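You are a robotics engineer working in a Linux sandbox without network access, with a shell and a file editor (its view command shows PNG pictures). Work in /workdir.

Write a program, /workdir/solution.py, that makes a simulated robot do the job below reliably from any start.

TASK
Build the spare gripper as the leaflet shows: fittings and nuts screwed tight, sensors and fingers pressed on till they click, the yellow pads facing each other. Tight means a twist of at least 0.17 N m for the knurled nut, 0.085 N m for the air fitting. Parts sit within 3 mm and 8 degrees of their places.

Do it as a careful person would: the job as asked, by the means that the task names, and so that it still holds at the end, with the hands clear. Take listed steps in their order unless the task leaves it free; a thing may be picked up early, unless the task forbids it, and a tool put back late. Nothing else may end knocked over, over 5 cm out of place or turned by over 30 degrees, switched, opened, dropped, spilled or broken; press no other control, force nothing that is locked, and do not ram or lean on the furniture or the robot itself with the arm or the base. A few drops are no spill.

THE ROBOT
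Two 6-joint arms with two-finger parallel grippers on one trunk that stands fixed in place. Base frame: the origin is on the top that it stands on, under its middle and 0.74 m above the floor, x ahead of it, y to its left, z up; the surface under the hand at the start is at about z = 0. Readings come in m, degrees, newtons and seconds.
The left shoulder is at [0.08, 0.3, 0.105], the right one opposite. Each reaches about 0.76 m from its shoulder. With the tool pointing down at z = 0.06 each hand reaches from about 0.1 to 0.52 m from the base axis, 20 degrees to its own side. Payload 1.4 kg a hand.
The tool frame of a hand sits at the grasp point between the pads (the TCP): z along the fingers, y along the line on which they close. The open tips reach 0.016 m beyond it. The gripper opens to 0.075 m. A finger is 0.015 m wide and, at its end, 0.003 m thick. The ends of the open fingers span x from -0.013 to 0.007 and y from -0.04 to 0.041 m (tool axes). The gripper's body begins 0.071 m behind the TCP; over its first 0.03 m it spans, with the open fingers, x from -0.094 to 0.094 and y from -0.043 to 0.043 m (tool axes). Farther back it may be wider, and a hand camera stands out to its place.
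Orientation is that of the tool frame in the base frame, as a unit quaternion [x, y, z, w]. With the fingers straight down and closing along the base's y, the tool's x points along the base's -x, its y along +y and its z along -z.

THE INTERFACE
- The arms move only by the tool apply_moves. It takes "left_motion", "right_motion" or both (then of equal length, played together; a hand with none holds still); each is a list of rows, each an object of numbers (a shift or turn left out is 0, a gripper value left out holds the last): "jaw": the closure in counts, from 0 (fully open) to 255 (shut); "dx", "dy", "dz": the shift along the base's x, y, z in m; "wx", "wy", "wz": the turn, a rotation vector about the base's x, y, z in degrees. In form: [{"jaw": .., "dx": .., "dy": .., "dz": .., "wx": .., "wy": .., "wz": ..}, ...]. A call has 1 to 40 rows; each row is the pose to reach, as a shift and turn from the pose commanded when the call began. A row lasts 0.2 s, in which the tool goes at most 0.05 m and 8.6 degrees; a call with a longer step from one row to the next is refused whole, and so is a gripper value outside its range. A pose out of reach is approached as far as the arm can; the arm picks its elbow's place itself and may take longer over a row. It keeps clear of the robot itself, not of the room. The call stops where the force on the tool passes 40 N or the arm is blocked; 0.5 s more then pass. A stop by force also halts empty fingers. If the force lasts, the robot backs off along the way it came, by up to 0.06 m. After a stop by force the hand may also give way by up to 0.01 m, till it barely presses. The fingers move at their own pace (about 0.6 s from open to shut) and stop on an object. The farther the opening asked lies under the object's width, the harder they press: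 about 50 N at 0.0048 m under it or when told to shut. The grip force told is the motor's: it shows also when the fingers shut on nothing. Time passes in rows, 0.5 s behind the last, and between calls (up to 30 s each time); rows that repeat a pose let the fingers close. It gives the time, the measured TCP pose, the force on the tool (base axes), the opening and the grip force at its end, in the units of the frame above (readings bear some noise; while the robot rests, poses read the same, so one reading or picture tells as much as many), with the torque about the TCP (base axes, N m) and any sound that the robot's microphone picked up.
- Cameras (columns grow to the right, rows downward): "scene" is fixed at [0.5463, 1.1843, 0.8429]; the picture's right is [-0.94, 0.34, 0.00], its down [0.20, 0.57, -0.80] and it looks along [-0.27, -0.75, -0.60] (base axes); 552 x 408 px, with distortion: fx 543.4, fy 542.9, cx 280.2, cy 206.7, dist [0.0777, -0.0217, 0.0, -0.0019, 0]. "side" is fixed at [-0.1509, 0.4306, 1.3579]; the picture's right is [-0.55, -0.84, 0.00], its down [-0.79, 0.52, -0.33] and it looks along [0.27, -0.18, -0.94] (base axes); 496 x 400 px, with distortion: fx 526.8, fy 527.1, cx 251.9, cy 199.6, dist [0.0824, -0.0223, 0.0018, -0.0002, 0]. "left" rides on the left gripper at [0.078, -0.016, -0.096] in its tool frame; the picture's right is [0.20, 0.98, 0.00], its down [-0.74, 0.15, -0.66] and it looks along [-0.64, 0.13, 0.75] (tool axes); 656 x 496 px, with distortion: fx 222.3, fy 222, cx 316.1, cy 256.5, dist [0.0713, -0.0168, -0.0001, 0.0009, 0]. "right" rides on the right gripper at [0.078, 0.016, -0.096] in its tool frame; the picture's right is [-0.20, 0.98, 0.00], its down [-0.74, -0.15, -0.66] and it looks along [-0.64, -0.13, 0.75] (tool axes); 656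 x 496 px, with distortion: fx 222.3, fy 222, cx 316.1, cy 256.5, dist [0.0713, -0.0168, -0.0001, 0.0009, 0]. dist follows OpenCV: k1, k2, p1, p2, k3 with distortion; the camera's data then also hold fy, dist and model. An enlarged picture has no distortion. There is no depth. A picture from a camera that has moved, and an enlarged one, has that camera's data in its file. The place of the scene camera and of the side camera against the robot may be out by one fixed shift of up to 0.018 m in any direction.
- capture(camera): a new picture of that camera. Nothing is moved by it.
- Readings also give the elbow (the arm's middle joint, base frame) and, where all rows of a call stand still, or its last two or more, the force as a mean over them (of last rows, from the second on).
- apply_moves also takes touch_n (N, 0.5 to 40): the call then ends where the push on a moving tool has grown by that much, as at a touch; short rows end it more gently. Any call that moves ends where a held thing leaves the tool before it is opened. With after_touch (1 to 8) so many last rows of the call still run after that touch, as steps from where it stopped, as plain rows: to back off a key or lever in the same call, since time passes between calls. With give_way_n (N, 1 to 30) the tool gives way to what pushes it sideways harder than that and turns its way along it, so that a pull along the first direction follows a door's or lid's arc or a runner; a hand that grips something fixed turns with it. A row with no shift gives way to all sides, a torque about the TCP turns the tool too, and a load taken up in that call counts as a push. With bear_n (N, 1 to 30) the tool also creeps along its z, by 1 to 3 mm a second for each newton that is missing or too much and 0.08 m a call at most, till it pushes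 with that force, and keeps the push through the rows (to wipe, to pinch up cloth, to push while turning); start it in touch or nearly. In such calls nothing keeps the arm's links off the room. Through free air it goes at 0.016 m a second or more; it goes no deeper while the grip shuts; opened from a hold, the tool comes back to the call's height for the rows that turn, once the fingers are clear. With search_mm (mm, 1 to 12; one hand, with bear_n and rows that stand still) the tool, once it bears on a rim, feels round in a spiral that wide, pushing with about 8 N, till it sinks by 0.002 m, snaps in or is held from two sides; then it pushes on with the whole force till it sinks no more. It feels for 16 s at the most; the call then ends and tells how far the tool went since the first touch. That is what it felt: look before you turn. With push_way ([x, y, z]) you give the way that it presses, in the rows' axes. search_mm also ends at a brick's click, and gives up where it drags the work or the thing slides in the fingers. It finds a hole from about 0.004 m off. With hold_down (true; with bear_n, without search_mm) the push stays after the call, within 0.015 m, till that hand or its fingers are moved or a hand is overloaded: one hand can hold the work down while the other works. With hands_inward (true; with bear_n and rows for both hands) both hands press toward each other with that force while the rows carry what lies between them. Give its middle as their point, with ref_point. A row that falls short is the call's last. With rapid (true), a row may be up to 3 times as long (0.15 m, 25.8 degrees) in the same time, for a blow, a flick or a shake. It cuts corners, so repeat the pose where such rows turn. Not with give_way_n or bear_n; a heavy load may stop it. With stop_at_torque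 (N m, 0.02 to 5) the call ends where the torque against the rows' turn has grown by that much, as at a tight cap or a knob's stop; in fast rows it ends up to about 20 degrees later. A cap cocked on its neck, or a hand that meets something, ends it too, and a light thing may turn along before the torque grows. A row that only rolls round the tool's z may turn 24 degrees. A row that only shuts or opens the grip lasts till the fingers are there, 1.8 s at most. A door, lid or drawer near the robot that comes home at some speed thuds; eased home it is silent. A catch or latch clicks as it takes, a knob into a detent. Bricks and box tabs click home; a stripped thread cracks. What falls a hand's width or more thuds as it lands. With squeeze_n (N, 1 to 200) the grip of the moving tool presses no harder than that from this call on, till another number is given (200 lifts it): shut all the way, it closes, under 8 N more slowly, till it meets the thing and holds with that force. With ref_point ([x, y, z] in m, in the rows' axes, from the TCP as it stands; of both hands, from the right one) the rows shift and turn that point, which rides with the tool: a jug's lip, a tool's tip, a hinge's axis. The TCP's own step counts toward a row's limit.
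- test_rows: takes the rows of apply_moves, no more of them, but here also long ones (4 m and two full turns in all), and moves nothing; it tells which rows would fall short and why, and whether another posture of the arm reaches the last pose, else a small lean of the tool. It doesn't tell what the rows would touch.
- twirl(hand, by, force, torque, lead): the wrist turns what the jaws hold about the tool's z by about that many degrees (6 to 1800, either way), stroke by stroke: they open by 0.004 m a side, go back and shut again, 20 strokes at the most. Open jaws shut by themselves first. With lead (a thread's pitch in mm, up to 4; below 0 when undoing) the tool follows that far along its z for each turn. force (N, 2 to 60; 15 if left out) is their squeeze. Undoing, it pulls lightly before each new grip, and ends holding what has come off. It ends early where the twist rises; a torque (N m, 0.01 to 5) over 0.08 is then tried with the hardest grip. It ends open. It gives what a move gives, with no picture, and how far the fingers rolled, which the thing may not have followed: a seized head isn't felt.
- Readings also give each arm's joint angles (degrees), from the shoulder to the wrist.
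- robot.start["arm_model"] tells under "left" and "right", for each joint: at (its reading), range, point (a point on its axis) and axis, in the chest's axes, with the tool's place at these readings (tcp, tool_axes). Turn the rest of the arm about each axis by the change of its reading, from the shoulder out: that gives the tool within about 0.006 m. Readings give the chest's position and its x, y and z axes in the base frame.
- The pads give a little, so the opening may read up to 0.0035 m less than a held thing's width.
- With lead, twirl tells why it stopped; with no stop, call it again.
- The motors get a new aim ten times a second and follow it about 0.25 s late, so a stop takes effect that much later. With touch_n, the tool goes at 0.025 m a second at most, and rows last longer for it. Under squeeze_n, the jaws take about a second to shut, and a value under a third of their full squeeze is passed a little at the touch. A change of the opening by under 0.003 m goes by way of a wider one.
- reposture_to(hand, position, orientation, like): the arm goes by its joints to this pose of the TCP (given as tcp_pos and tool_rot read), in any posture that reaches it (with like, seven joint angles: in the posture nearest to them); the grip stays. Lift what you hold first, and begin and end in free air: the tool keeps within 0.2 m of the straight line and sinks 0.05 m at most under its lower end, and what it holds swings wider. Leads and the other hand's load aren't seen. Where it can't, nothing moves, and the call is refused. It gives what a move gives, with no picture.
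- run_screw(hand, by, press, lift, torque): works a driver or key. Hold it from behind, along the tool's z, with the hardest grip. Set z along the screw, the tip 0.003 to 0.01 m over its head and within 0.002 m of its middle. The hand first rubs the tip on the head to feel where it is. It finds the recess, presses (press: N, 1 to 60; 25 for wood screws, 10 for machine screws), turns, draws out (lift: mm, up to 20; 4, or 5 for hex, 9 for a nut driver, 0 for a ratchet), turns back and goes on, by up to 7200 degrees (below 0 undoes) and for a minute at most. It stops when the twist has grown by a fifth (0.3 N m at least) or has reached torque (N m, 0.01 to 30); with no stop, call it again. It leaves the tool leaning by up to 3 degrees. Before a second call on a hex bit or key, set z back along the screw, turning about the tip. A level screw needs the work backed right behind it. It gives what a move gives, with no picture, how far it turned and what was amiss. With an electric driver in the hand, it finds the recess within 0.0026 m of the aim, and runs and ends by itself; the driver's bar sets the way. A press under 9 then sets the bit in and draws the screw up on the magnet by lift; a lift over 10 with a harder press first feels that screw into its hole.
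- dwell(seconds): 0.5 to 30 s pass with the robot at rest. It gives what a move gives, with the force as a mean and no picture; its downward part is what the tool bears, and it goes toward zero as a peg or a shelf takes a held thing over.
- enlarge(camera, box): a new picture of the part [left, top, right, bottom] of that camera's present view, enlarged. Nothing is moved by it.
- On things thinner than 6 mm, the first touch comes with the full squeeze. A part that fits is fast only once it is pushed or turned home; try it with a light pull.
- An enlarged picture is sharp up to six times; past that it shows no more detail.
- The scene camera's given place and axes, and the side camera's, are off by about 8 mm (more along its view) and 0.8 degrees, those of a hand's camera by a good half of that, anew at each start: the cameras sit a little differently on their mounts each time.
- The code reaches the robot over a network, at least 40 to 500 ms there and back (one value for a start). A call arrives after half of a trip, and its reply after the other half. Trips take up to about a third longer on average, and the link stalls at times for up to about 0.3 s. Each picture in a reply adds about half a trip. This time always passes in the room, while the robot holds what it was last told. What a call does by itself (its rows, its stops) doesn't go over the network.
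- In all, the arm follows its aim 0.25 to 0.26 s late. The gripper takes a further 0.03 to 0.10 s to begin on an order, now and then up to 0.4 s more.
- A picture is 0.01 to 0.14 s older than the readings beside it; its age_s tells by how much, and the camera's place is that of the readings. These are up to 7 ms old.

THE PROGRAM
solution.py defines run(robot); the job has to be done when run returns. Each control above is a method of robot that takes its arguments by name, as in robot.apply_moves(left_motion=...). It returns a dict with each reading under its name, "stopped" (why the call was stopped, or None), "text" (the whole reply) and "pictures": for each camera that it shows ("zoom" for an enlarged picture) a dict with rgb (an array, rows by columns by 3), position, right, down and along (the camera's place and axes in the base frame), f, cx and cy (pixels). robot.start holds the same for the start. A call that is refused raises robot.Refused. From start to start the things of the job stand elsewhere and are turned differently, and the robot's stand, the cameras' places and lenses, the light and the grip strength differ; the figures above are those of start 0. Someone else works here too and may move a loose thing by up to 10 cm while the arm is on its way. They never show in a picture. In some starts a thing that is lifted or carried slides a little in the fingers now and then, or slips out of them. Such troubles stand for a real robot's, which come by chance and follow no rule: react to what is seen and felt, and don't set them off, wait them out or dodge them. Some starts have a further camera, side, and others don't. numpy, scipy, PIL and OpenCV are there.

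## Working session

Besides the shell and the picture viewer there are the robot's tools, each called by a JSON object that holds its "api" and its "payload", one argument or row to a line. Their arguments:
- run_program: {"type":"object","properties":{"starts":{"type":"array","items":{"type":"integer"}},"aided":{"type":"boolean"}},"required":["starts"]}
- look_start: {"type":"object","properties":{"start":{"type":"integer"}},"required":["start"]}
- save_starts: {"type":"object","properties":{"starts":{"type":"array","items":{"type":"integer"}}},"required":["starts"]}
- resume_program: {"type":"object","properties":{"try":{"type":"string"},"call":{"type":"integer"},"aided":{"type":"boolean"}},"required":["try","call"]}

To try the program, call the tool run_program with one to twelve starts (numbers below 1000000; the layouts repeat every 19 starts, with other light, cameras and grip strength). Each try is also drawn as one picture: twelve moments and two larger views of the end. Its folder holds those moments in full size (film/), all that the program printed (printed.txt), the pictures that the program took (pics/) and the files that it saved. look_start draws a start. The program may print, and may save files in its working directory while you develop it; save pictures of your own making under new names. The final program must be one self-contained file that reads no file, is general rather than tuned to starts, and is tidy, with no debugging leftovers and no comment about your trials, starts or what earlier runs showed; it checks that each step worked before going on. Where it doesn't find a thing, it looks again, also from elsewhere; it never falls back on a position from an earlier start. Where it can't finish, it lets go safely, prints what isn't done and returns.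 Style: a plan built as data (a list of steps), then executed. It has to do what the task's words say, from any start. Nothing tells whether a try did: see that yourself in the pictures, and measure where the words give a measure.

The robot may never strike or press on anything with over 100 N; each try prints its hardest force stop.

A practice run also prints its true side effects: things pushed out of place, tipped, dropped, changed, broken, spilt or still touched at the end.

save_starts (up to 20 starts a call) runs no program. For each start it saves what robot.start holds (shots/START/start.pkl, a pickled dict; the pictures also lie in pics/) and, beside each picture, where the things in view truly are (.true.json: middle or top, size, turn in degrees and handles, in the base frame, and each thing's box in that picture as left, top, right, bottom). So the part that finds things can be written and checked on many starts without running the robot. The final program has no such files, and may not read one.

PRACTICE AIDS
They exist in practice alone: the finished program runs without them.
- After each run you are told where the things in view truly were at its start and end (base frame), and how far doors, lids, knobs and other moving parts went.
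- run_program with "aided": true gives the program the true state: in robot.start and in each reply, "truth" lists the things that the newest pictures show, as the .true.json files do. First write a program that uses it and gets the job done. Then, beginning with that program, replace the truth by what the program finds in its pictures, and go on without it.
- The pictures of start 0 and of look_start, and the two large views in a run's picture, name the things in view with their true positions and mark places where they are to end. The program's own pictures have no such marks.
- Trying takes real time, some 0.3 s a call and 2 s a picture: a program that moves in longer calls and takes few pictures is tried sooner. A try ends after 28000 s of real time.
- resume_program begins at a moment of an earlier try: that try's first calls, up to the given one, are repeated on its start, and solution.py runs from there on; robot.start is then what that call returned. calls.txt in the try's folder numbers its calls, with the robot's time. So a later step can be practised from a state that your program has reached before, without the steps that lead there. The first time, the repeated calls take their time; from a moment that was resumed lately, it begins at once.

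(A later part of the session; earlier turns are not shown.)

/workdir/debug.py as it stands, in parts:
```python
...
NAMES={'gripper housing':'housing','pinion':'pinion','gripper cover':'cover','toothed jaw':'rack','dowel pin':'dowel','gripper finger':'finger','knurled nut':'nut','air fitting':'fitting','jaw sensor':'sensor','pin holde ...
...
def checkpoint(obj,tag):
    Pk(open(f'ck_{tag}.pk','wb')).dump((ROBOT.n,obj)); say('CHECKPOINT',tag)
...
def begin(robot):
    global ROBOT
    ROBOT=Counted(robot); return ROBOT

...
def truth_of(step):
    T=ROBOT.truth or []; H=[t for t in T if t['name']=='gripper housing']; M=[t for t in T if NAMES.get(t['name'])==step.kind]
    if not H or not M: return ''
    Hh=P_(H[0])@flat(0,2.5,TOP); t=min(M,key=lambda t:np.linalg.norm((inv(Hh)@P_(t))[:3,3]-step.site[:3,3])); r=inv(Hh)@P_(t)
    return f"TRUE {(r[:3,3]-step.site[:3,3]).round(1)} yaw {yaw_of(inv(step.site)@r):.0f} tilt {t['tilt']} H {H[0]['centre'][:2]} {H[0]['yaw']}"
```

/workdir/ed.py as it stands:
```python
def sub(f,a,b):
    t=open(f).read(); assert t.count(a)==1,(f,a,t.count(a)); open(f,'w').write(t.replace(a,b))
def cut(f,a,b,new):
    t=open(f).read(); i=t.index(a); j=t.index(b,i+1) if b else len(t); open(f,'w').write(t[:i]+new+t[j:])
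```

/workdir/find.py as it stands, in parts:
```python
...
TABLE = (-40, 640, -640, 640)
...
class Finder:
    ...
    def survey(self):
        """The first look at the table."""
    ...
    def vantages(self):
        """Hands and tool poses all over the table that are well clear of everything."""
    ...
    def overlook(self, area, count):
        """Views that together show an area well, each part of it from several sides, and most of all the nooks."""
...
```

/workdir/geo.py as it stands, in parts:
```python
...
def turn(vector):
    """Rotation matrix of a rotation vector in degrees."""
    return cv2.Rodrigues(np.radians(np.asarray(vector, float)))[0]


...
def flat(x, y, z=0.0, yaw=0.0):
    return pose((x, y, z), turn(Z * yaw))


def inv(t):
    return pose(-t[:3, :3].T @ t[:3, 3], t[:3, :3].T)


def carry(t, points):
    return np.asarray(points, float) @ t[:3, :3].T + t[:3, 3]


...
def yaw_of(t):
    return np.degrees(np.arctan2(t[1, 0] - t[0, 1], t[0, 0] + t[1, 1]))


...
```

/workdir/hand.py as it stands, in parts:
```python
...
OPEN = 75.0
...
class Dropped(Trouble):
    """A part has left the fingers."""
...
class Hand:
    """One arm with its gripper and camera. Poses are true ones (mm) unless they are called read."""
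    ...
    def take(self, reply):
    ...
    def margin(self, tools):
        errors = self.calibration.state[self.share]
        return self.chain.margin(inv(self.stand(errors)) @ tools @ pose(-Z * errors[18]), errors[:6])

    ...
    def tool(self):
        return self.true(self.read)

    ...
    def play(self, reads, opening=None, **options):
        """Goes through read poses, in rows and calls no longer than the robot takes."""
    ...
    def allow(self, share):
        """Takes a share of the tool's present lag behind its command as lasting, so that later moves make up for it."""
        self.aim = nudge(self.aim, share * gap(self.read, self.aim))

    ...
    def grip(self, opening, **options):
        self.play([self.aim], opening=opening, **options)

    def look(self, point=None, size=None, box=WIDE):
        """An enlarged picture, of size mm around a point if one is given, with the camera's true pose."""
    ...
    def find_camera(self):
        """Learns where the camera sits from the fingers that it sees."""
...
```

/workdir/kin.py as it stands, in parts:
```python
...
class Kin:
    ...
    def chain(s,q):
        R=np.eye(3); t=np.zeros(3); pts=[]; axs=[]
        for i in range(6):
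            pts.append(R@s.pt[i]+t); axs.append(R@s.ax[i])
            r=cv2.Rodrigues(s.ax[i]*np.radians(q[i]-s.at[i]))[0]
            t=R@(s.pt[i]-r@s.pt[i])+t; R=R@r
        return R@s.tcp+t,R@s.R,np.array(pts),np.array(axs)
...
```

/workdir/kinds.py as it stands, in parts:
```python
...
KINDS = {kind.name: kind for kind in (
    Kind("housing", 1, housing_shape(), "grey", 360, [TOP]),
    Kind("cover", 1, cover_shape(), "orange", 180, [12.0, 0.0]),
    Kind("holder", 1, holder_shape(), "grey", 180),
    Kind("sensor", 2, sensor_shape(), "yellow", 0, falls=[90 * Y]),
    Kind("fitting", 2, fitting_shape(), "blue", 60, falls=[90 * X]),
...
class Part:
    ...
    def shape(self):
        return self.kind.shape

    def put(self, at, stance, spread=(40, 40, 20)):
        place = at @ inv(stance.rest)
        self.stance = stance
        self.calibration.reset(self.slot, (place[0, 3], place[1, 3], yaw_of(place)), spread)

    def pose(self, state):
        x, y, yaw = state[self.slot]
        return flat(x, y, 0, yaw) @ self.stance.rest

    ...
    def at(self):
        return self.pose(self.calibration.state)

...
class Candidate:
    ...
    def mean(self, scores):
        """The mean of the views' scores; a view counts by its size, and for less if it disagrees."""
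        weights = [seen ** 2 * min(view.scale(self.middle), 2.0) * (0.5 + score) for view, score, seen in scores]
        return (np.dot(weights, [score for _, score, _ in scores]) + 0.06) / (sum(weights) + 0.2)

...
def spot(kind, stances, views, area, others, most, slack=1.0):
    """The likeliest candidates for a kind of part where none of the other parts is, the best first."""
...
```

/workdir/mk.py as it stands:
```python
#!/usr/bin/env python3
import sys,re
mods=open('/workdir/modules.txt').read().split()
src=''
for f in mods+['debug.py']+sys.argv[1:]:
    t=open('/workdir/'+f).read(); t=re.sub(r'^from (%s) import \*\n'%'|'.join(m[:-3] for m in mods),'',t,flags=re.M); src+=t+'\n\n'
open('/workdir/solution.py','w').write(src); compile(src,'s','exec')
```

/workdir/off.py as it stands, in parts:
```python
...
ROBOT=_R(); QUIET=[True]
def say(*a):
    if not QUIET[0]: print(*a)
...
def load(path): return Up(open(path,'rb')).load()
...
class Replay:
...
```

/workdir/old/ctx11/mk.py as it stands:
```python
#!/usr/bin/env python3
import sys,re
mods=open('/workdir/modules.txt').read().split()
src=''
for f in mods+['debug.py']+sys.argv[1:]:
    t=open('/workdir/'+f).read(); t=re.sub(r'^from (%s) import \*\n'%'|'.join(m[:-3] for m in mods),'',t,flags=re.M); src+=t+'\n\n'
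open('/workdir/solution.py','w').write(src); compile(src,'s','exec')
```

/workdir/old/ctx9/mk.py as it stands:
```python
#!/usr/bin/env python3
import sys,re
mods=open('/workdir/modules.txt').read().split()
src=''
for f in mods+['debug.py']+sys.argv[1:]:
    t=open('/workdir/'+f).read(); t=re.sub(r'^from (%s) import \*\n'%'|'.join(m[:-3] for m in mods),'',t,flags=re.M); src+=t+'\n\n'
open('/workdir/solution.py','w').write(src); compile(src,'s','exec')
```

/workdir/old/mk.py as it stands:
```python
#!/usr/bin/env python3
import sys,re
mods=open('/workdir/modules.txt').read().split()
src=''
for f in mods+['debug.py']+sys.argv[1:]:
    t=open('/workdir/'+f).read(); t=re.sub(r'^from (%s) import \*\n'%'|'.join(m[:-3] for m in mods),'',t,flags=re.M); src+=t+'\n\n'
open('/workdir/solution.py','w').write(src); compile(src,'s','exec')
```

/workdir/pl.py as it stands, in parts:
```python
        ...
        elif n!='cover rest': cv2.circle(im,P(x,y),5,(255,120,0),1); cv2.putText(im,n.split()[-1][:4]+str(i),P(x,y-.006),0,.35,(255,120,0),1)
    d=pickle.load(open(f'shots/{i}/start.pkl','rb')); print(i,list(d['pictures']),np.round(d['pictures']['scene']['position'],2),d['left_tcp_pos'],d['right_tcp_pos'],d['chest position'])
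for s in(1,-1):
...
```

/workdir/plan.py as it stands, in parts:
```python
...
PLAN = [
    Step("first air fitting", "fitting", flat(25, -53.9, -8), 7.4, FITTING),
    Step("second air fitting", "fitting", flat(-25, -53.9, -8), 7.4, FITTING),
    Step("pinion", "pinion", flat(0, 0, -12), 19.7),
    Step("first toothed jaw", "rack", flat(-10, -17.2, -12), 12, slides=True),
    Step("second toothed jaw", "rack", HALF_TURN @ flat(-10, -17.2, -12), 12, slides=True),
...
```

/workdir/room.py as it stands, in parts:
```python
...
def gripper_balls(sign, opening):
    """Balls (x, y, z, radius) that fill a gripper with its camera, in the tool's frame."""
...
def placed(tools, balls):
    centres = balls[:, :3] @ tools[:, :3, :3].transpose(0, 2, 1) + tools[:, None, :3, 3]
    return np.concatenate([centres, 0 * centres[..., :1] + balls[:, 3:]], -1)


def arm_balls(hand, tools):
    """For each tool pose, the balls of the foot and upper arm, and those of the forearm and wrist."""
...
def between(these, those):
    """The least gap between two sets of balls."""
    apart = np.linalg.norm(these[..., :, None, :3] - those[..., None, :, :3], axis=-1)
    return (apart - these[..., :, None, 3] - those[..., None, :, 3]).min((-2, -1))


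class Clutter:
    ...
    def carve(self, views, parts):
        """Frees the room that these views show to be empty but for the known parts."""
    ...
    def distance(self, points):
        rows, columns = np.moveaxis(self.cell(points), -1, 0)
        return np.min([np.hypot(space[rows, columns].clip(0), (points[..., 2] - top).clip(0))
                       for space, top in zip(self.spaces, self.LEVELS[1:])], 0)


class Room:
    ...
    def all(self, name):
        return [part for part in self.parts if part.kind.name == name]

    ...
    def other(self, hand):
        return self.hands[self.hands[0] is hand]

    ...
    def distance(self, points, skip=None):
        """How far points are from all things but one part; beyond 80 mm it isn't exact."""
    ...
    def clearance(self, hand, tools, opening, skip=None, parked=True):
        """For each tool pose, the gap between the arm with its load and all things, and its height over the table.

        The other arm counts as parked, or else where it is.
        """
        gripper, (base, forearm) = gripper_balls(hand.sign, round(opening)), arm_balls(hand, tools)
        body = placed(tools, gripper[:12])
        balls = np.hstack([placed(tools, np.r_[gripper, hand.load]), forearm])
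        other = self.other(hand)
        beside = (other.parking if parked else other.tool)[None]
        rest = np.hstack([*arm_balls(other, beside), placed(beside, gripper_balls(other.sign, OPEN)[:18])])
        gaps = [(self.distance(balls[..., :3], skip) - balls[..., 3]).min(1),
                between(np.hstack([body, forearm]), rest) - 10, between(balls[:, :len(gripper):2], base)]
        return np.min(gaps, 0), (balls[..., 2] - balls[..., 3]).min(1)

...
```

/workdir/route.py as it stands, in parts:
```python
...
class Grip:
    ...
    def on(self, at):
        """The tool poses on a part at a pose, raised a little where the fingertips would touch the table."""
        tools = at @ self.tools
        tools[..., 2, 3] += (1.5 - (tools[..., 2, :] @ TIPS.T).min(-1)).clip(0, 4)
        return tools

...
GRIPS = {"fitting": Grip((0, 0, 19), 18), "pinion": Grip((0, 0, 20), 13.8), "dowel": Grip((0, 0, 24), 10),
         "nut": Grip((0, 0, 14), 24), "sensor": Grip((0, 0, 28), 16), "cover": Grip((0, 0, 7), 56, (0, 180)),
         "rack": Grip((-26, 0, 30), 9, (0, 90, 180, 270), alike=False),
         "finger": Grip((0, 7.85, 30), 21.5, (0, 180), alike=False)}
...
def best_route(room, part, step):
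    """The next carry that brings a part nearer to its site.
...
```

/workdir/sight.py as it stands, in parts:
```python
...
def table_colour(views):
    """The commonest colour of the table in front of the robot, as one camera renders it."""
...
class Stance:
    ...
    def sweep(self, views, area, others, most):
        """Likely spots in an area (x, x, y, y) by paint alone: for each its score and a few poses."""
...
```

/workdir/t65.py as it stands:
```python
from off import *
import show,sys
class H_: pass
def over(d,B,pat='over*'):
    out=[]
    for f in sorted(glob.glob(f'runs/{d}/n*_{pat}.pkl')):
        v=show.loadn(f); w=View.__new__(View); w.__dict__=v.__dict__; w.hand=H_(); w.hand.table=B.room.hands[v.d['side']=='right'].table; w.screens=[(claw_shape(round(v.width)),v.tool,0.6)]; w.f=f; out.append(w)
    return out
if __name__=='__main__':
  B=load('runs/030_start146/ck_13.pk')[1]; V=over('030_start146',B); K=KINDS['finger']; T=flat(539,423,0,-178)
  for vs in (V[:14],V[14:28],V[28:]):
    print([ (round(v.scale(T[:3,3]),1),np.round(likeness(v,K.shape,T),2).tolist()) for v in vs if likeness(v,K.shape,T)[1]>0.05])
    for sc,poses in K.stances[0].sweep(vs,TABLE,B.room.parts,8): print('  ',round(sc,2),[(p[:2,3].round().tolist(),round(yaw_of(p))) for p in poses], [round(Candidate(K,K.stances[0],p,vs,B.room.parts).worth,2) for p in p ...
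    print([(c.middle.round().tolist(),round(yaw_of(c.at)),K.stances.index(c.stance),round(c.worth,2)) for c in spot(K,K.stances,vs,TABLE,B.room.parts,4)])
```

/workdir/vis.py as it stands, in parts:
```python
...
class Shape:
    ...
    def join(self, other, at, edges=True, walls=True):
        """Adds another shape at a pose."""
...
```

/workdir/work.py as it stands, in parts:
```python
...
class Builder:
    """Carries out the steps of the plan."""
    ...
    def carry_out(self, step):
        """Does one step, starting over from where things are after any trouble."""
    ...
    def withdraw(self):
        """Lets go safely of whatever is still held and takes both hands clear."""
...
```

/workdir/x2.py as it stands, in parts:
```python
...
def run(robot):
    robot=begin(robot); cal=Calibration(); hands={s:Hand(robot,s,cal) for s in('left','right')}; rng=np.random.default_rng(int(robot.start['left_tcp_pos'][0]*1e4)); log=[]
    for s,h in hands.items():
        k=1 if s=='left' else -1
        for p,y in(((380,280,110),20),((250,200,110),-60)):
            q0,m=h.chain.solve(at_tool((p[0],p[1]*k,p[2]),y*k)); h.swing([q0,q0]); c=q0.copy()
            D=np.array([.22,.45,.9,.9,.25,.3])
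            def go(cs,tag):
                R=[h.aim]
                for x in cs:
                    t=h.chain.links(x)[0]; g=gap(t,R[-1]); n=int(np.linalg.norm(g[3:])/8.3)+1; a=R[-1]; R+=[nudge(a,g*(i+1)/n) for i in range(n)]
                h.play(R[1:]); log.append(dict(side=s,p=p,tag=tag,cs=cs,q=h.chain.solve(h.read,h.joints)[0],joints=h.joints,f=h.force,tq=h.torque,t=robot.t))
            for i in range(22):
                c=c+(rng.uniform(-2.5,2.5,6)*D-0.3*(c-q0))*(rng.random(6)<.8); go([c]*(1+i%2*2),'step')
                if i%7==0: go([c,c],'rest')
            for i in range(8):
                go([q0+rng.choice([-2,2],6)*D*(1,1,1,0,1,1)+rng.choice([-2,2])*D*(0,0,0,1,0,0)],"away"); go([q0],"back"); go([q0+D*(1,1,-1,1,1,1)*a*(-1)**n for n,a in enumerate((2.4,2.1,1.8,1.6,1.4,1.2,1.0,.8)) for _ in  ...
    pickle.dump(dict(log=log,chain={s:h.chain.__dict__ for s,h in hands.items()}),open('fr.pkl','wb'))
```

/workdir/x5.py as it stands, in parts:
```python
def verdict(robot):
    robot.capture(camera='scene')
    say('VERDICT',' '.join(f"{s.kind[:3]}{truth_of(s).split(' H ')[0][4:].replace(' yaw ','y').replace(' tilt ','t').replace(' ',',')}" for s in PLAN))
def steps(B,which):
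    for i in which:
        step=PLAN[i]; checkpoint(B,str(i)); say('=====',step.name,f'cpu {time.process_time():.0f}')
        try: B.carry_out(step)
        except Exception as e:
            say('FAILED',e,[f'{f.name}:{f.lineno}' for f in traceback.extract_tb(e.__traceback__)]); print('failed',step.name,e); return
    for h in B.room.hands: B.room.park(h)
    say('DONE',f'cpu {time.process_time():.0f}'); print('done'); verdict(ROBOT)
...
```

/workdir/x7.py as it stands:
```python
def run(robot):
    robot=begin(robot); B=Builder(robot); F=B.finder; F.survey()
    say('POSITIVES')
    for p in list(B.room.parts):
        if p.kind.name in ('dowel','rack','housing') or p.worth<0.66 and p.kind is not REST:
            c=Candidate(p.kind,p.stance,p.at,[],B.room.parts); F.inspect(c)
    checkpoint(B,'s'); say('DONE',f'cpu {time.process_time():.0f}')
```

```bash
cd /workdir && sed -n '/CHECKPOINT 4/,/CHECKPOINT 5/p' runs/031_start156/log.txt | grep -v 'STOP\|held\|housing' | cut -c1-170 | head -40; cat > t76.py <<'E'
from off import *
n,B=load('runs/031_start156/ck_4.pk'); room=B.room; step=PLAN[4]
for part in room.all('rack'):
    for h in room.hands:
      for lean in (0,1,3):
        t=GRIPS['rack'].on(part.at)[lean]; o=room.other(h)
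        g=placed(t,gripper_balls(h.sign,25)); base,fore=arm_balls(h,t)
        ob,of=arm_balls(o,o.parking[None]); og=placed(o.parking[None],gripper_balls(o.sign,OPEN)[:18])
        if h.side=='right': print(h.side,lean,[[np.round(between(a,b)).tolist() for b in (np.hstack([ob,of]),og)] for a in (g[:,:12],fore)], h.margin(t).round())
E
OMP_NUM_THREADS=1 python3 t76.py
```

```text
[265 396s] CHECKPOINT 4
[265 396s] ===== second toothed jaw cpu 86
[265 396s] travel right 1 1.5 [212.69 164.06  84.66]
[267 400s] see rack [-1.58  2.19  0.73  0.66 -0.12  0.01] 0.59 0.68
[267 400s] route right 8.5 lean 15 None
[267 400s] eased [ 0. -0.  0.  0.  0.  0.]
[273 405s] see rack [-2.3  -0.09  1.87  0.32  0.23  0.19] 0.59 0.68
[276 407s] stuck [ -0.43   0.97 -35.82  -0.99   0.16  -0.12] 2 [-0.3  0.7  0.7]
[276 407s] TROUBLE the right hand doesn't get to its place in ['mount', 'fetch', 'pick', 'settle']
[278 409s] travel right 1 2.0 [214.95 165.68  84.66]
[280 413s] see rack [ 1.82  0.14  0.53  0.59 -0.16 -0.17] 0.52 0.63
[280 413s] route right 14.5 lean 15 None
[280 413s] eased [ 0.  0.  0.  0.  0. -0.]
[284 416s] see rack [ 0.79 -1.15  0.53  0.21 -0.21 -0.02] 0.49 0.59
[287 419s] stuck [  0.29  -1.45 -27.93  -2.79   1.12  -0.13] 2 [-0.3  0.8  1. ]
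[287 419s] TROUBLE the right hand doesn't get to its place in ['mount', 'fetch', 'pick', 'settle']
[289 421s] travel right 1 6.8 [ 225. -320.  165.]
[290 427s] travel left 1 16.7 [215.58 167.78  85.  ]
[292 429s] see rack [-1.64 -2.95 -0.6  -0.52 -0.39  0.2 ] 0.47 0.64
[292 429s] route left 22.3 lean 0 [190.  60.   0.]
[292 429s] eased [ 0.  0.  0.  0.  0. -0.]
[295 433s] see rack [ 0.03 -0.36 -0.71 -0.41 -0.07 -0.13] 0.45 0.6
[295 433s] at grasp [-0.77  0.39 -1.88  0.05  0.16  0.06] true [-0.7  3.4] yaw 32.0 tilt 0
[296 434s] gripped p [214.71 164.68  41.58] lag [ 0.6 -0.1  0.6] f [0.1 0.5 1.2] tq [ 0.01 -0.08  0.05] w 8.1 g 54 
[299 436s] travel left 1 6.3 [172.6   40.42  66.4 ]
[303 441s] set down [ 0.21 -1.75 -1.6  -0.29  0.32 -0.11]
[307 445s] travel left 1 6.0 [225. 320. 165.]
[308 448s] travel right 1 17.4 [171.79  39.9   85.  ]
[310 452s] see rack [-0.32  2.23  0.06  0.17  0.07  0.36] 0.61 0.68
[310 452s] route right -3.4 lean 0 None
[310 452s] eased [0. 0. 0. 0. 0. 0.]
[314 455s] see rack [-0.07  0.32 -0.47 -0.45 -0.73  0.38] 0.59 0.56
[315 456s] at grasp [-0.28 -0.41  0.01 -0.38 -0.04  0.08] true [0.4 1.7] yaw 45.0 tilt 0
[316 457s] gripped p [171.62  41.77  39.22] lag [-0.4 -0.1  0.1] f [1.1 1.4 0.1] tq [ 0.07 -0.04  0.03] w 8.4 g 54 
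[319 459s] travel right 10 2.0 [ 254.63 -225.88  100.25]
[328 471s] try 0 settled [ 0.17 -0.18  0.21] landed [1.68 1.95 3.45] end [ 0.87  1.01 -0.29 -0.26 -0.32 -0.11] f [0.2 0.4 3.4] 
[331 473s] centre [-0.11  0.27 -0.06] 0.63 TRUE [ 0.5 -0.3  0. ] yaw 1 tilt 0 H [0.294, -0.21] 169.0
[334 476s] CHECK rack [0.49 0.11 0.06] 0.65 TRUE [ 0.5 -0.3  0. ] yaw 1 tilt 0 H [0.294, -0.21] 169.0
[334 476s] CHECKPOINT 5
right 0 [[[82.0, 33.0, 72.0, 35.0], [69.0, 64.0, 97.0, 74.0]], [[72.0, 64.0, 81.0, 113.0], [8.0, -1.0, 50.0, 60.0]]] [-99. -99. -24.  -2.]
right 1 [[[79.0, 46.0, 73.0, 21.0], [73.0, 70.0, 100.0, 84.0]], [[72.0, 72.0, 88.0, 99.0], [10.0, 3.0, 35.0, 40.0]]] [-99. -99. -26.  -5.]
right 3 [[[76.0, 62.0, 75.0, 7.0], [81.0, 80.0, 88.0, 89.0]], [[78.0, 79.0, 80.0, 82.0], [18.0, 19.0, 24.0, 22.0]]] [ 14.  11. -99. -99.]
```

```bash
cd /workdir && python3 - <<'E'
from ed import *
sub('room.py','between(np.hstack([body, forearm]), rest) - 10','between(np.hstack([body, forearm]), rest) - 22')
E
cat > x8.py <<'E'
FAULT={'drop':False}
RNG=[None]
_swing=Hand.swing
def swing(self,stations,**options):
    if self.hold and FAULT['drop']:
        FAULT['drop']=False
        self.allow(0.2); reads=[self.aim]
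        for station in stations: reads+=self.chain.sweep(reads[-1],station)+[station]
        k=int(RNG[0].integers(1,len(reads))); part=self.hold.part
        if k>1: self.play(reads[1:k],**options)
        say('INJECT drop',part.kind.name,k,len(reads),self.hold.at[:3,3])
        self.play((reads[k:]+[reads[-1]])[:2],opening=self.width+8); self.grip(0)
        ROBOT.capture(camera='scene'); say('INJECT now',[(np.round(np.multiply(t['centre'],1000)).tolist(),t['yaw'],t['tilt']) for t in ROBOT.truth if NAMES.get(t['name']) in (part.kind.name,'housing')])
        raise Dropped(part,self.tool[:3,3])
    return _swing(self,stations,**options)
Hand.swing=swing
def displace(room,part):
    r=RNG[0]
    for _ in range(300):
        d=r.uniform(15,100); a=r.uniform(0,360); at=pose(turn(Z*a)@X*d)@part.at@flat(0,0,0,r.uniform(-25,25))
        pts=carry(at,part.shape.points[::5])
        if room.distance(pts,part).min()>12 and 110<at[0,3]<420 and abs(at[1,3])<480:
            say('INJECT move',part.kind.name,part.at[:2,3],'->',at[:2,3],round(yaw_of(inv(part.at)@at)))
            part.put(at,part.stance,(1,1,1)); return
def verdict(robot):
    robot.capture(camera='scene')
    say('VERDICT',' '.join(f"{s.kind[:3]}{truth_of(s).split(' H ')[0][4:].replace(' yaw ','y').replace(' tilt ','t').replace(' ',',')}" for s in PLAN))
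def run(robot):
    robot=begin(robot); B=Builder(robot); B.finder.survey()
    r=RNG[0]=np.random.default_rng(int(abs(robot.start['left_tcp_pos'][0]*1e4+robot.start['right_tcp_pos'][2]*1e6)))
    order=[0,2,3,4,5,7,8,10,12]
    faults=dict(zip(r.permutation(order).tolist(),['drop']*4+['part','housing']))
    print=lambda *a:None
    for i in order:
        step=PLAN[i]; checkpoint(B,str(i)); say('=====',step.name,f'cpu {time.process_time():.0f}',faults.get(i))
        FAULT['drop']=faults.get(i)=='drop'
        if faults.get(i)=='housing' and B.room.all('housing'): displace(B.room,B.room.housing)
        if faults.get(i)=='part' and B.room.all(step.kind): displace(B.room,min(B.room.all(step.kind),key=lambda part: best_route(B.room,part,step).cost))
        try: B.carry_out(step)
        except Exception as e:
            say('FAILED',repr(e),[f'{f.name}:{f.lineno}' for f in traceback.extract_tb(e.__traceback__)]); B.finder.clues=[]
            B.withdraw()
            if i in (3,4): break
    B.withdraw()
    say('DONE',f'cpu {time.process_time():.0f}'); verdict(ROBOT)
_print=print
def print(*a,**k):
    if 'file' in k: _print(*a,**k)
E
./mk.py x8.py && cat > t77.py <<'E'
from off import *
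import sys
# glare regression on the recorded surveys: ranks of steel candidates
class Stop(Exception): pass
for i in map(int,sys.argv[1:]):
    R=Replay(i); B=Builder(R); views=[]
    for h in B.room.hands:
        for j in range(7):
            while R.log[R.i][0]=='apply_moves' and (j or R.log[R.i+1][0]=='apply_moves' and R.log[R.i+2][0]=='apply_moves'): h.take(R.apply_moves())
            if j==0:
                if R.log[R.i+1][0]=='apply_moves': h.take(R.apply_moves())
                h.aim=h.read; h.find_camera()
            views.append(h.look())
        h.table=table_colour(views[-7:]); h.reply=None
    print(i,[round(float((v.rgb.min(2)>215).mean()),3) for v in views],[round(float(np.exp(h.table[1]))) for h in B.room.hands])
E
OMP_NUM_THREADS=1 python3 t77.py 0 1 2 3 4 5 6 7 8 9 10 11 12 13 14 15 16 17 18
```

```text
(no output)
```

```bash
cd /workdir && sed -i 's/    print(i,/    _print(i,/' t77.py && OMP_NUM_THREADS=1 python3 t77.py 0 1 2 3 4 5 6 7 8 9 10 11 12 13 14 15 16 17 18
```

```text
Traceback (most recent call last):
  File "/workdir/t77.py", line 15, in <module>
    _print(i,[round(float((v.rgb.min(2)>215).mean()),3) for v in views],[round(float(np.exp(h.table[1]))) for h in B.room.hands])
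    ^^^^^^
NameError: name '_print' is not defined. Did you mean: 'print'?
```

```bash
cd /workdir && grep -c INJECT solution.py; ./mk.py x8.py; echo rc $?; grep -c INJECT solution.py; ls -la solution.py
```

```text
3
rc 0
3
-rw-r--r-- 1 agent agent 118242 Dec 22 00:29 solution.py
```

```bash
cd /workdir && sed -i 's/    _print(i,/    __builtins__.print(i,/' t77.py && OMP_NUM_THREADS=1 python3 t77.py 0 1 2 3 4 5 6 7 8 9 10 11 12 13 14 15 16 17 18 | cut -c1-150
```

```text
0 [0.096, 0.095, 0.014, 0.027, 0.018, 0.002, 0.017, 0.018, 0.034, 0.024, 0.015, 0.0, 0.0, 0.022] [156, 125]
1 [0.003, 0.009, 0.006, 0.002, 0.001, 0.002, 0.003, 0.034, 0.003, 0.0, 0.001, 0.012, 0.0, 0.007] [153, 116]
2 [0.0, 0.005, 0.0, 0.005, 0.0, 0.017, 0.007, 0.049, 0.069, 0.02, 0.045, 0.047, 0.023, 0.01] [131, 132]
3 [0.0, 0.0, 0.0, 0.0, 0.0, 0.0, 0.0, 0.038, 0.001, 0.0, 0.0, 0.004, 0.021, 0.008] [122, 119]
4 [0.0, 0.0, 0.0, 0.0, 0.008, 0.0, 0.003, 0.001, 0.001, 0.0, 0.003, 0.0, 0.0, 0.008] [125, 127]
5 [0.003, 0.0, 0.0, 0.001, 0.0, 0.0, 0.001, 0.0, 0.0, 0.0, 0.0, 0.0, 0.0, 0.0] [111, 97]
6 [0.0, 0.0, 0.0, 0.0, 0.0, 0.001, 0.0, 0.002, 0.002, 0.0, 0.0, 0.001, 0.028, 0.0] [126, 121]
7 [0.0, 0.0, 0.001, 0.0, 0.0, 0.0, 0.0, 0.0, 0.0, 0.013, 0.0, 0.0, 0.0, 0.0] [121, 99]
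8 [0.001, 0.0, 0.001, 0.006, 0.007, 0.008, 0.002, 0.0, 0.0, 0.0, 0.0, 0.0, 0.018, 0.003] [123, 109]
9 [0.0, 0.0, 0.0, 0.001, 0.0, 0.0, 0.0, 0.071, 0.015, 0.004, 0.019, 0.007, 0.0, 0.026] [122, 132]
10 [0.007, 0.009, 0.019, 0.013, 0.077, 0.062, 0.027, 0.05, 0.029, 0.019, 0.015, 0.0, 0.0, 0.026] [136, 133]
11 [0.0, 0.003, 0.008, 0.0, 0.005, 0.004, 0.001, 0.068, 0.077, 0.003, 0.009, 0.016, 0.0, 0.016] [126, 131]
12 [0.059, 0.134, 0.02, 0.035, 0.045, 0.002, 0.014, 0.052, 0.033, 0.001, 0.014, 0.0, 0.0, 0.022] [140, 108]
13 [0.065, 0.104, 0.013, 0.025, 0.008, 0.006, 0.007, 0.0, 0.0, 0.0, 0.001, 0.0, 0.001, 0.015] [152, 118]
14 [0.001, 0.005, 0.016, 0.011, 0.0, 0.008, 0.0, 0.0, 0.066, 0.032, 0.016, 0.0, 0.0, 0.023] [118, 106]
15 [0.008, 0.026, 0.002, 0.001, 0.011, 0.003, 0.001, 0.063, 0.096, 0.003, 0.024, 0.047, 0.012, 0.008] [137, 127]
16 [0.106, 0.11, 0.014, 0.014, 0.02, 0.01, 0.011, 0.065, 0.098, 0.01, 0.011, 0.01, 0.0, 0.013] [167, 135]
17 [0.0, 0.0, 0.0, 0.0, 0.001, 0.006, 0.004, 0.0, 0.0, 0.0, 0.0, 0.0, 0.0, 0.0] [99, 80]
18 [0.001, 0.0, 0.0, 0.001, 0.006, 0.007, 0.0, 0.0, 0.0, 0.0, 0.0, 0.0, 0.0, 0.001] [121, 110]
```

{"api": "run_program", "payload": {
  "starts": [190,191,192,193,194,195,196,197,198,199,200,201],
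  "aided": true
}}

```text
start 190: the simulator could not run this start; take another

start 191: the simulator could not run this start; take another

start 192: the simulator could not run this start; take another

start 193: the simulator could not run this start; take another

start 194: the simulator could not run this start; take another

start 195: the simulator could not run this start; take another

start 196: the simulator could not run this start; take another

start 197: the simulator could not run this start; take another

start 198: the simulator could not run this start; take another

start 199: the simulator could not run this start; take another

start 200: the simulator could not run this start; take another

start 201: the simulator could not run this start; take another
```

```bash
cd /workdir; ls -lat runs | head -5; df -h /workdir /tmp | cat; free -m; uptime; du -sh runs
```

```text
total 848
drwxr-xr-x   4 agent agent  4096 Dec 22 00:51 032_start196
drwxr-xr-x   4 agent agent  4096 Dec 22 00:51 032_start190
drwxr-xr-x   4 agent agent  4096 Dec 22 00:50 032_start191
drwxr-xr-x   4 agent agent  4096 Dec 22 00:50 032_start201
Filesystem      Size  Used Avail Use% Mounted on
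/dev/vda        252G   12G   70G  15% /
/dev/vda        252G   12G   70G  15% /
               total        used        free      shared  buff/cache   available
Mem:            3987         379        2608          13        1259        3607
Swap:              0           0           0
 00:52:12 up  8:06,  0 users,  load average: 4.84, 8.52, 8.12
9.9G	runs
```

```bash
cd /workdir && for d in runs/032_*; do echo $d $(ls $d | grep -v '^n0\|^ck_' | tr '\n' ' ') $(ls $d | wc -l) "$(tail -1 $d/log.txt 2>/dev/null | cut -c1-120)"; done; du -sh runs/032_start190 runs/031_start153 runs/031_start153/pics; dmesg 2>/dev/null | tail -5
```

```text
runs/032_start190 log.txt pics printed.txt solution.py 81 [256 494s] travel left 1 17.8 [225. 320. 165.]
runs/032_start191 log.txt pics printed.txt solution.py 100 [287 536s] travel left 1 18.4 [309.11 237.05  85.  ]
runs/032_start192 log.txt pics printed.txt solution.py 85 [248 477s] travel left 1 14.2 [408.61 585.47 118.18]
runs/032_start193 log.txt pics printed.txt solution.py 65 [219 511s] travel right 1 49.6 [ 442.04 -264.21  141.33]
runs/032_start194 log.txt pics printed.txt solution.py 65 [210 459s] travel left 1 21.9 [225. 320. 165.]
runs/032_start195 log.txt pics printed.txt solution.py 75 [258 458s] travel left 1 12.0 [448.22 130.83 108.33]
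runs/032_start196 log.txt pics printed.txt solution.py 71 [228 463s] travel right 1 0.2 [260.35  50.01  85.  ]
runs/032_start197 log.txt pics printed.txt solution.py 69 [267 480s] travel left 1 2.0 [225. 320. 165.]
runs/032_start198 log.txt pics printed.txt solution.py 70 [238 472s] travel left 16 9.0 [190.04 149.74  53.42]
runs/032_start199 log.txt pics printed.txt solution.py 65 [215 452s] travel left 1 29.0 [331.56 273.45 137.69]
runs/032_start200 log.txt pics printed.txt solution.py 81 [232 449s] travel right 1 31.4 [ 461.48 -102.7   135.  ]
runs/032_start201 log.txt pics printed.txt solution.py 85 [270 550s] travel left 3 1.4 [167.23 190.72  60.29]
58M	runs/032_start190
216M	runs/031_start153
```

```bash
cd /workdir && cat runs/032_*/printed.txt | head; for d in runs/032_*; do echo "== $d"; grep -h '=====\|INJECT\|TROUBLE\|FAILED\|CHECK \|found\|inspect' $d/log.txt | sed -n '/=====/,$p' | cut -c1-150 | sed 's/ TRUE.*//; s/ in \[.*//; s/cpu //' ; done | head -150
```

```text
== runs/032_start190
[43 104s] ===== first air fitting 82 part
[43 104s] INJECT move fitting [249.57 104.62] -> [275.86  91.87] 13
[46 113s] TROUBLE the fitting isn't where it was
[58 145s] found fitting 0 [252.38 104.39  18.65] 14 0.64 true [-1.4 -0.4] yaw -146.0 tilt 0
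[132 265s] CHECK fitting [ 0.06 -0.15 -0.16] 0.64
[132 265s] ===== pinion 101 drop
[142 278s] INJECT drop pinion 4 16 [293.68  58.83  63.41]
[145 281s] INJECT now [([362.0, 182.0, 30.0], -91.0, 0), ([267.0, 79.0, 9.0], -92.0, 101)]
[145 281s] TROUBLE the pinion has left the fingers
[157 309s] found pinion 1 [268.17  78.09  10.1 ] 144 0.71 true [-1.2  0.9] yaw -92.0 tilt 101
[212 385s] CHECK pinion [ 0.12  0.1  -0.03] 0.75
[212 385s] ===== first toothed jaw 121 drop
[223 404s] INJECT drop rack 17 20 [350.   191.7  103.75]
[226 407s] INJECT now [([362.0, 182.0, 30.0], -91.0, 0), ([320.0, 190.0, 45.0], -92.0, 90), ([483.0, 263.0, 18.0], -89.0, 0)]
[226 407s] TROUBLE the rack has left the fingers
[256 494s] inspect rack 1 (548, 350) -> 1 [564.7  356.56  14.07] proof 0.4 true [-81.7 -93.6] yaw -89.0 tilt 0
== runs/032_start191
[40 79s] ===== first air fitting 69 None
[139 209s] CHECK fitting [-0.18  0.35  0.22] 0.62
[139 209s] ===== pinion 80 drop
[150 224s] INJECT drop pinion 11 14 [412.57 -13.65  59.96]
[153 226s] INJECT now [([389.0, 31.0, 30.0], -179.0, 0), ([413.0, -13.0, 51.0], 35.0, 0)]
[153 226s] TROUBLE the pinion has left the fingers
[270 488s] FAILED Hopeless("the pinion can't be found") ['run:2264', 'carry_out:2134', 'mount:2103', 'require:1479', 'search:1495']
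[273 506s] ===== first toothed jaw 159 part
[273 506s] INJECT move rack [300.89 211.12] -> [352.82 276.01] 11
[275 508s] TROUBLE the rack isn't where it was
[287 536s] found rack 0 [301.29 212.25  18.  ] -108 0.7 true [-1.3 -2.3] yaw -108.0 tilt 0
== runs/032_start192
[42 87s] ===== first air fitting 74 part
[42 87s] INJECT move fitting [ 304.91 -192.66] -> [ 354.78 -181.15] 15
[44 94s] TROUBLE the fitting isn't where it was
[58 131s] inspect fitting 0 (306, -195) -> 0 [ 304.66 -192.32   16.91] proof 0.78 true [-0.7  1.3] yaw 103.0 tilt 0
[58 131s] found fitting 0 [ 304.61 -193.13   18.65] -16 0.78 true [-0.6  2.1] yaw 103.0 tilt 0
[137 243s] CHECK fitting [ 0.05 -0.25 -0.14] 0.68
[137 243s] ===== pinion 96 None
[170 278s] CHECK pinion [-0.17  0.    0.07] 0.7
[170 278s] ===== first toothed jaw 101 drop
[181 293s] INJECT drop rack 11 23 [452.38 190.4  102.23]
[184 295s] INJECT now [([277.0, 4.0, 30.0], 73.0, 0), ([197.0, 245.0, 18.0], 4.0, 0), ([467.0, 205.0, 8.0], 85.0, 158)]
[184 295s] TROUBLE the rack has left the fingers
[196 337s] inspect rack 2 (513, 127) -> 0 [512.55  88.51  16.16] proof 0.34 true [-45.5 116.5] yaw 85.0 tilt 158
[199 348s] inspect rack 2 (508, 17) -> 1 [504.22  58.52   6.01] proof 0.34 true [-37.2 146.5] yaw 85.0 tilt 158
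[217 397s] inspect rack 1 (510, 0) -> 0 [541.32 -42.4   16.18] proof 0.29 true [-74.3 247.4] yaw 85.0 tilt 158
[219 407s] inspect rack 1 (547, -27) -> 1 [530.68 -65.02   4.76] proof 0.39 true [-63.7 270. ] yaw 85.0 tilt 158
== runs/032_start193
[61 179s] ===== first air fitting 108 drop
[71 201s] INJECT drop fitting 5 7 [ 253.22 -102.86   55.98]
[74 204s] INJECT now [([336.0, -96.0, 30.0], -95.0, 0), ([257.0, -78.0, 9.0], 16.0, 90), ([452.0, -198.0, 18.0], 162.0, 0)]
[74 204s] TROUBLE the fitting has left the fingers
[85 233s] found fitting 1 [256.83 -77.48   9.01] -163 0.62 true [ 0.2 -0.5] yaw 16.0 tilt 90
[171 384s] CHECK fitting [-0.12 -0.15 -0.31] 0.68
[171 384s] ===== pinion 130 drop
[182 406s] INJECT drop pinion 22 25 [344.44 -80.2   64.93]
[185 408s] INJECT now [([335.0, -96.0, 30.0], -95.0, 0), ([342.0, -78.0, 51.0], -165.0, 0)]
[185 408s] TROUBLE the pinion has left the fingers
[212 477s] found dowel 0 [479.37 -75.93  14.  ] 0 0.65 true [-4.4  2.9] yaw -149.0 tilt 0
== runs/032_start194
[46 129s] ===== first air fitting 87 housing
[46 129s] INJECT move housing [ 294.64 -215.04] -> [ 331.78 -216.83] -11
[62 162s] TROUBLE the housing isn't where it was
[73 183s] found housing 0 [ 296.63 -211.58   34.98] 169 0.62 true [-2.6  2.6] yaw 169.0 tilt 0
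[161 331s] CHECK fitting [-0.11  0.06  0.03] 0.58
[161 331s] ===== pinion 113 drop
[172 345s] INJECT drop pinion 2 10 [352.36 -96.05  50.02]
[175 348s] INJECT now [([294.0, -209.0, 30.0], 170.0, 0), ([316.0, -109.0, 13.0], 49.0, 180)]
[175 348s] TROUBLE the pinion has left the fingers
[189 395s] inspect pinion 0 (323, -113) -> 0 [ 317.55 -108.54    9.12] proof 0.51 true [-1.5 -0.5] yaw 49.0 tilt 180
[192 410s] inspect pinion 1 (323, -108) -> 0 [ 321.99 -111.5    13.68] proof 0.55 true [-6.   2.5] yaw 49.0 tilt 180
[194 417s] inspect pinion 1 (327, -110) -> 0 [ 324.35 -110.18   13.56] proof 0.51 true [-8.4  1.2] yaw 49.0 tilt 180
== runs/032_start195
[45 110s] ===== first air fitting 87 drop
[57 133s] INJECT drop fitting 10 16 [399.89  62.    54.27]
[60 135s] INJECT now [([381.0, 201.0, 30.0], 72.0, 0), ([466.0, 45.0, 9.0], -95.0, 90), ([300.0, -201.0, 18.0], -138.0, 0)]
[60 135s] TROUBLE the fitting has left the fingers
[72 166s] found fitting 1 [467.33  49.12   9.01] 85 0.64 true [-1.3 -4.1] yaw -95.0 tilt 90
[184 328s] CHECK fitting [0.67 0.12 0.33] 0.65
[184 328s] ===== pinion 111 None
[215 362s] CHECK pinion [ 0.17 -0.03  0.18] 0.78
[215 362s] ===== first toothed jaw 114 drop
[227 378s] INJECT drop rack 13 14 [395.7  190.04  59.8 ]
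[230 380s] INJECT now [([381.0, 201.0, 30.0], 73.0, 0), ([383.0, 191.0, 42.0], 74.0, 68), ([288.0, 445.0, 18.0], -133.0, 0)]
[230 380s] TROUBLE the rack has left the fingers
== runs/032_start196
[50 147s] ===== first air fitting 101 drop
[59 162s] INJECT drop fitting 1 11 [ 255.73 -409.33   24.46]
[62 166s] INJECT now [([361.0, -192.0, 30.0], -102.0, 0), ([221.0, -391.0, 9.0], -108.0, 90), ([311.0, -522.0, 9.0], 111.0, 90)]
[62 166s] TROUBLE the fitting has left the fingers
[72 192s] found fitting 1 [ 220.66 -393.22    9.01] -108 0.72 true [0.3 2.2] yaw -108.0 tilt 90
[164 347s] CHECK fitting [-0.01 -0.27 -0.34] 0.62
[164 347s] ===== pinion 126 housing
[164 347s] INJECT move housing [ 363.4 -191.5] -> [ 358.39 -264.64] 1
[175 373s] TROUBLE the housing isn't where it was
[187 412s] inspect housing 0 (360, -191) -> 0 [ 361.31 -191.07   38.12] proof 0.91 true [-0.3 -0.9] yaw -102.0 tilt 0
[187 412s] found housing 0 [ 361.33 -191.37   38.3 ] -102 0.91 true [-0.3 -0.6] yaw -102.0 tilt 0
[228 463s] CHECK pinion [ 0.2  -0.03 -0.11] 0.75
[228 463s] ===== first toothed jaw 152 None
== runs/032_start197
[45 118s] ===== first air fitting 92 drop
[56 141s] INJECT drop fitting 9 11 [311.92  96.91  57.7 ]
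[59 143s] INJECT now [([303.0, 172.0, 30.0], 9.0, 0), ([475.0, -77.0, 18.0], 28.0, 0), ([364.0, 99.0, 9.0], -112.0, 90)]
[59 143s] TROUBLE the fitting has left the fingers
[74 190s] inspect fitting 1 (365, 100) -> 1 [365.07  99.5    5.35] proof 0.73 true [-1.1 -0.5] yaw -112.0 tilt 90
[74 190s] found fitting 1 [364.44  99.24   9.01] 66 0.73 true [-0.4 -0.2] yaw -112.0 tilt 90
[141 265s] TROUBLE the right hand doesn't get to its place
[195 352s] CHECK fitting [ 0.24 -0.12  0.3 ] 0.64
[195 352s] ===== pinion 132 drop
[206 368s] INJECT drop pinion 6 9 [261.2  229.28  62.99]
[209 370s] INJECT now [([315.0, 176.0, 30.0], 9.0, 0), ([220.0, 222.0, 9.0], 87.0, 101)]
[209 370s] TROUBLE the pinion has left the fingers
[221 399s] found pinion 1 [217.55 220.67  10.1 ] -171 0.64 true [2.5 1.3] yaw 87.0 tilt 101
[230 418s] TROUBLE the left hand doesn't get to its place
[240 430s] TROUBLE the left hand doesn't get to its place
[250 443s] TROUBLE the left hand doesn't get to its place
[265 478s] TROUBLE the pinion isn't where it was
== runs/032_start198
[45 111s] ===== first air fitting 87 drop
[54 125s] INJECT drop fitting 1 13 [ 366.81 -185.59   20.32]
[57 128s] INJECT now [([177.0, -8.0, 30.0], 19.0, 0), ([304.0, -153.0, 9.0], -49.0, 90), ([71.0, -127.0, 18.0], -128.0, 0)]
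[57 128s] TROUBLE the fitting has left the fingers
[68 149s] found fitting 1 [ 303.45 -152.34    9.01] -49 0.67 true [ 0.6 -0.7] yaw -49.0 tilt 90
[79 170s] TROUBLE the fitting has left the fingers
[103 231s] found fitting 1 [ 44.54 -91.54   9.01] -142 0.63 true [ 2.5 -1.5] yaw -143.0 tilt 90
[196 389s] CHECK fitting [ 0.01 -0.17 -0.57] 0.63
[196 389s] ===== pinion 137 part
[196 389s] INJECT move pinion [16.62 81.62] -> [112.79  83.43] 5
[198 394s] TROUBLE the pinion isn't where it was
[211 425s] inspect pinion 0 (16, 83) -> 0 [15.12 83.47 17.37] proof 0.8 true [ 2.9 -3.5] yaw 46.0 tilt 0
[211 425s] found pinion 0 [14.96 83.37 13.  ] 0 0.8 true [ 3.  -3.4] yaw 46.0 tilt 0
[223 447s] TROUBLE the right hand doesn't get to its place
[236 468s] TROUBLE there is no clear way for the left arm
== runs/032_start199
[45 118s] ===== first air fitting 102 None
[124 246s] CHECK fitting [-0.24  0.1  -0.03] 0.66
[124 246s] ===== pinion 112 drop
[135 263s] INJECT drop pinion 17 19 [389.19  78.14  62.97]
[138 265s] INJECT now [([362.0, 102.0, 30.0], -93.0, 0), ([391.0, 77.0, 51.0], 125.0, 0)]
[138 265s] TROUBLE the pinion has left the fingers
== runs/032_start200
[46 123s] ===== first air fitting 96 drop
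[57 143s] INJECT drop fitting 3 13 [260.08 -15.74  53.07]
[60 145s] INJECT now [([250.0, 297.0, 30.0], -21.0, 0), ([182.0, 41.0, 18.0], 19.0, 0), ([283.0, 22.0, 9.0], 25.0, 90)]
[60 145s] TROUBLE the fitting has left the fingers
[74 186s] inspect fitting 1 (276, 24) -> 1 [284.32  24.74   9.31] proof 0.51 true [-1.3 -2.7] yaw 25.0 tilt 90
[92 239s] inspect fitting 1 (283, 22) -> 1 [281.03  22.5    9.75] proof 0.84 true [ 2.  -0.5] yaw 25.0 tilt 90
[92 239s] found fitting 1 [281.19  22.44   9.01] -155 0.84 true [ 1.8 -0.4] yaw 25.0 tilt 90
[94 251s] inspect rack 0 (53, 206) -> 0 [ 67.66 210.89  18.1 ] proof 0.45 true [ 56.3 239.1] yaw -20.0 tilt 0
[97 264s] inspect rack 1 (58, 218) -> 0 [ 50.68 209.75  13.93] proof 0.34 true [ 73.3 240.3] yaw -20.0 tilt 0
[170 374s] CHECK fitting [ 0.36 -0.33 -0.08] 0.67
```

```bash
cd /workdir && cat > memlog.sh <<'E'
#!/bin/bash
while true; do echo "$(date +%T) $(free -m | awk 'NR==2{print $3,$7}') $(ps -eo rss,comm --sort=-rss | awk 'NR>1&&NR<8{printf "%d:%s ",$1/1024,$2}')" >> /workdir/mem.log; sleep 20; done
E
chmod +x memlog.sh; (setsid nohup ./memlog.sh >/dev/null 2>&1 &); ./mk.py x5.py; cat > t78.py <<'E'
import resource
rss=lambda t:print(t,resource.getrusage(resource.RUSAGE_SELF).ru_maxrss//1024,flush=True)
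from t65 import *
rss('import')
d='031_start159'
B=load(f'runs/{d}/ck_4.pk')[1]; rss('load'); V=over(d,B)[:14]; rss('views'); print(V[0].rgb.shape)
F=B.finder; o=F.vantages(); rss('vantages'); print(len(o))
F.visit=lambda *a:False
F.overlook(TABLE,14); rss('overlook')
for n in ('rack','dowel','finger'):
    K=KINDS[n]; c=spot(K,K.stances,V,TABLE,B.room.parts,6); rss('spot '+n)
B.room.clutter.carve(V,B.room.parts); rss('carve')
E
OMP_NUM_THREADS=1 python3 t78.py; ps -eo pid,rss,etime,cmd --sort=-rss | head -5 | cut -c1-150
```

```text
import 95
load 95
views 134
(502, 656, 3)
vantages 158
935
overlook 160
spot rack 221
spot dowel 241
spot finger 241
carve 241
  PID   RSS     ELAPSED CMD
    1 12368    08:07:55 /process_api --firecracker-init --addr 0.0.0.0:2024 --max-ws-buffer-size 32768 --block-local-connections --log-vsock-port 5002
  569  4952    08:07:19 bash /dev/fd/3
 8739  3952       00:00 ps -eo pid,rss,etime,cmd --sort=-rss
```

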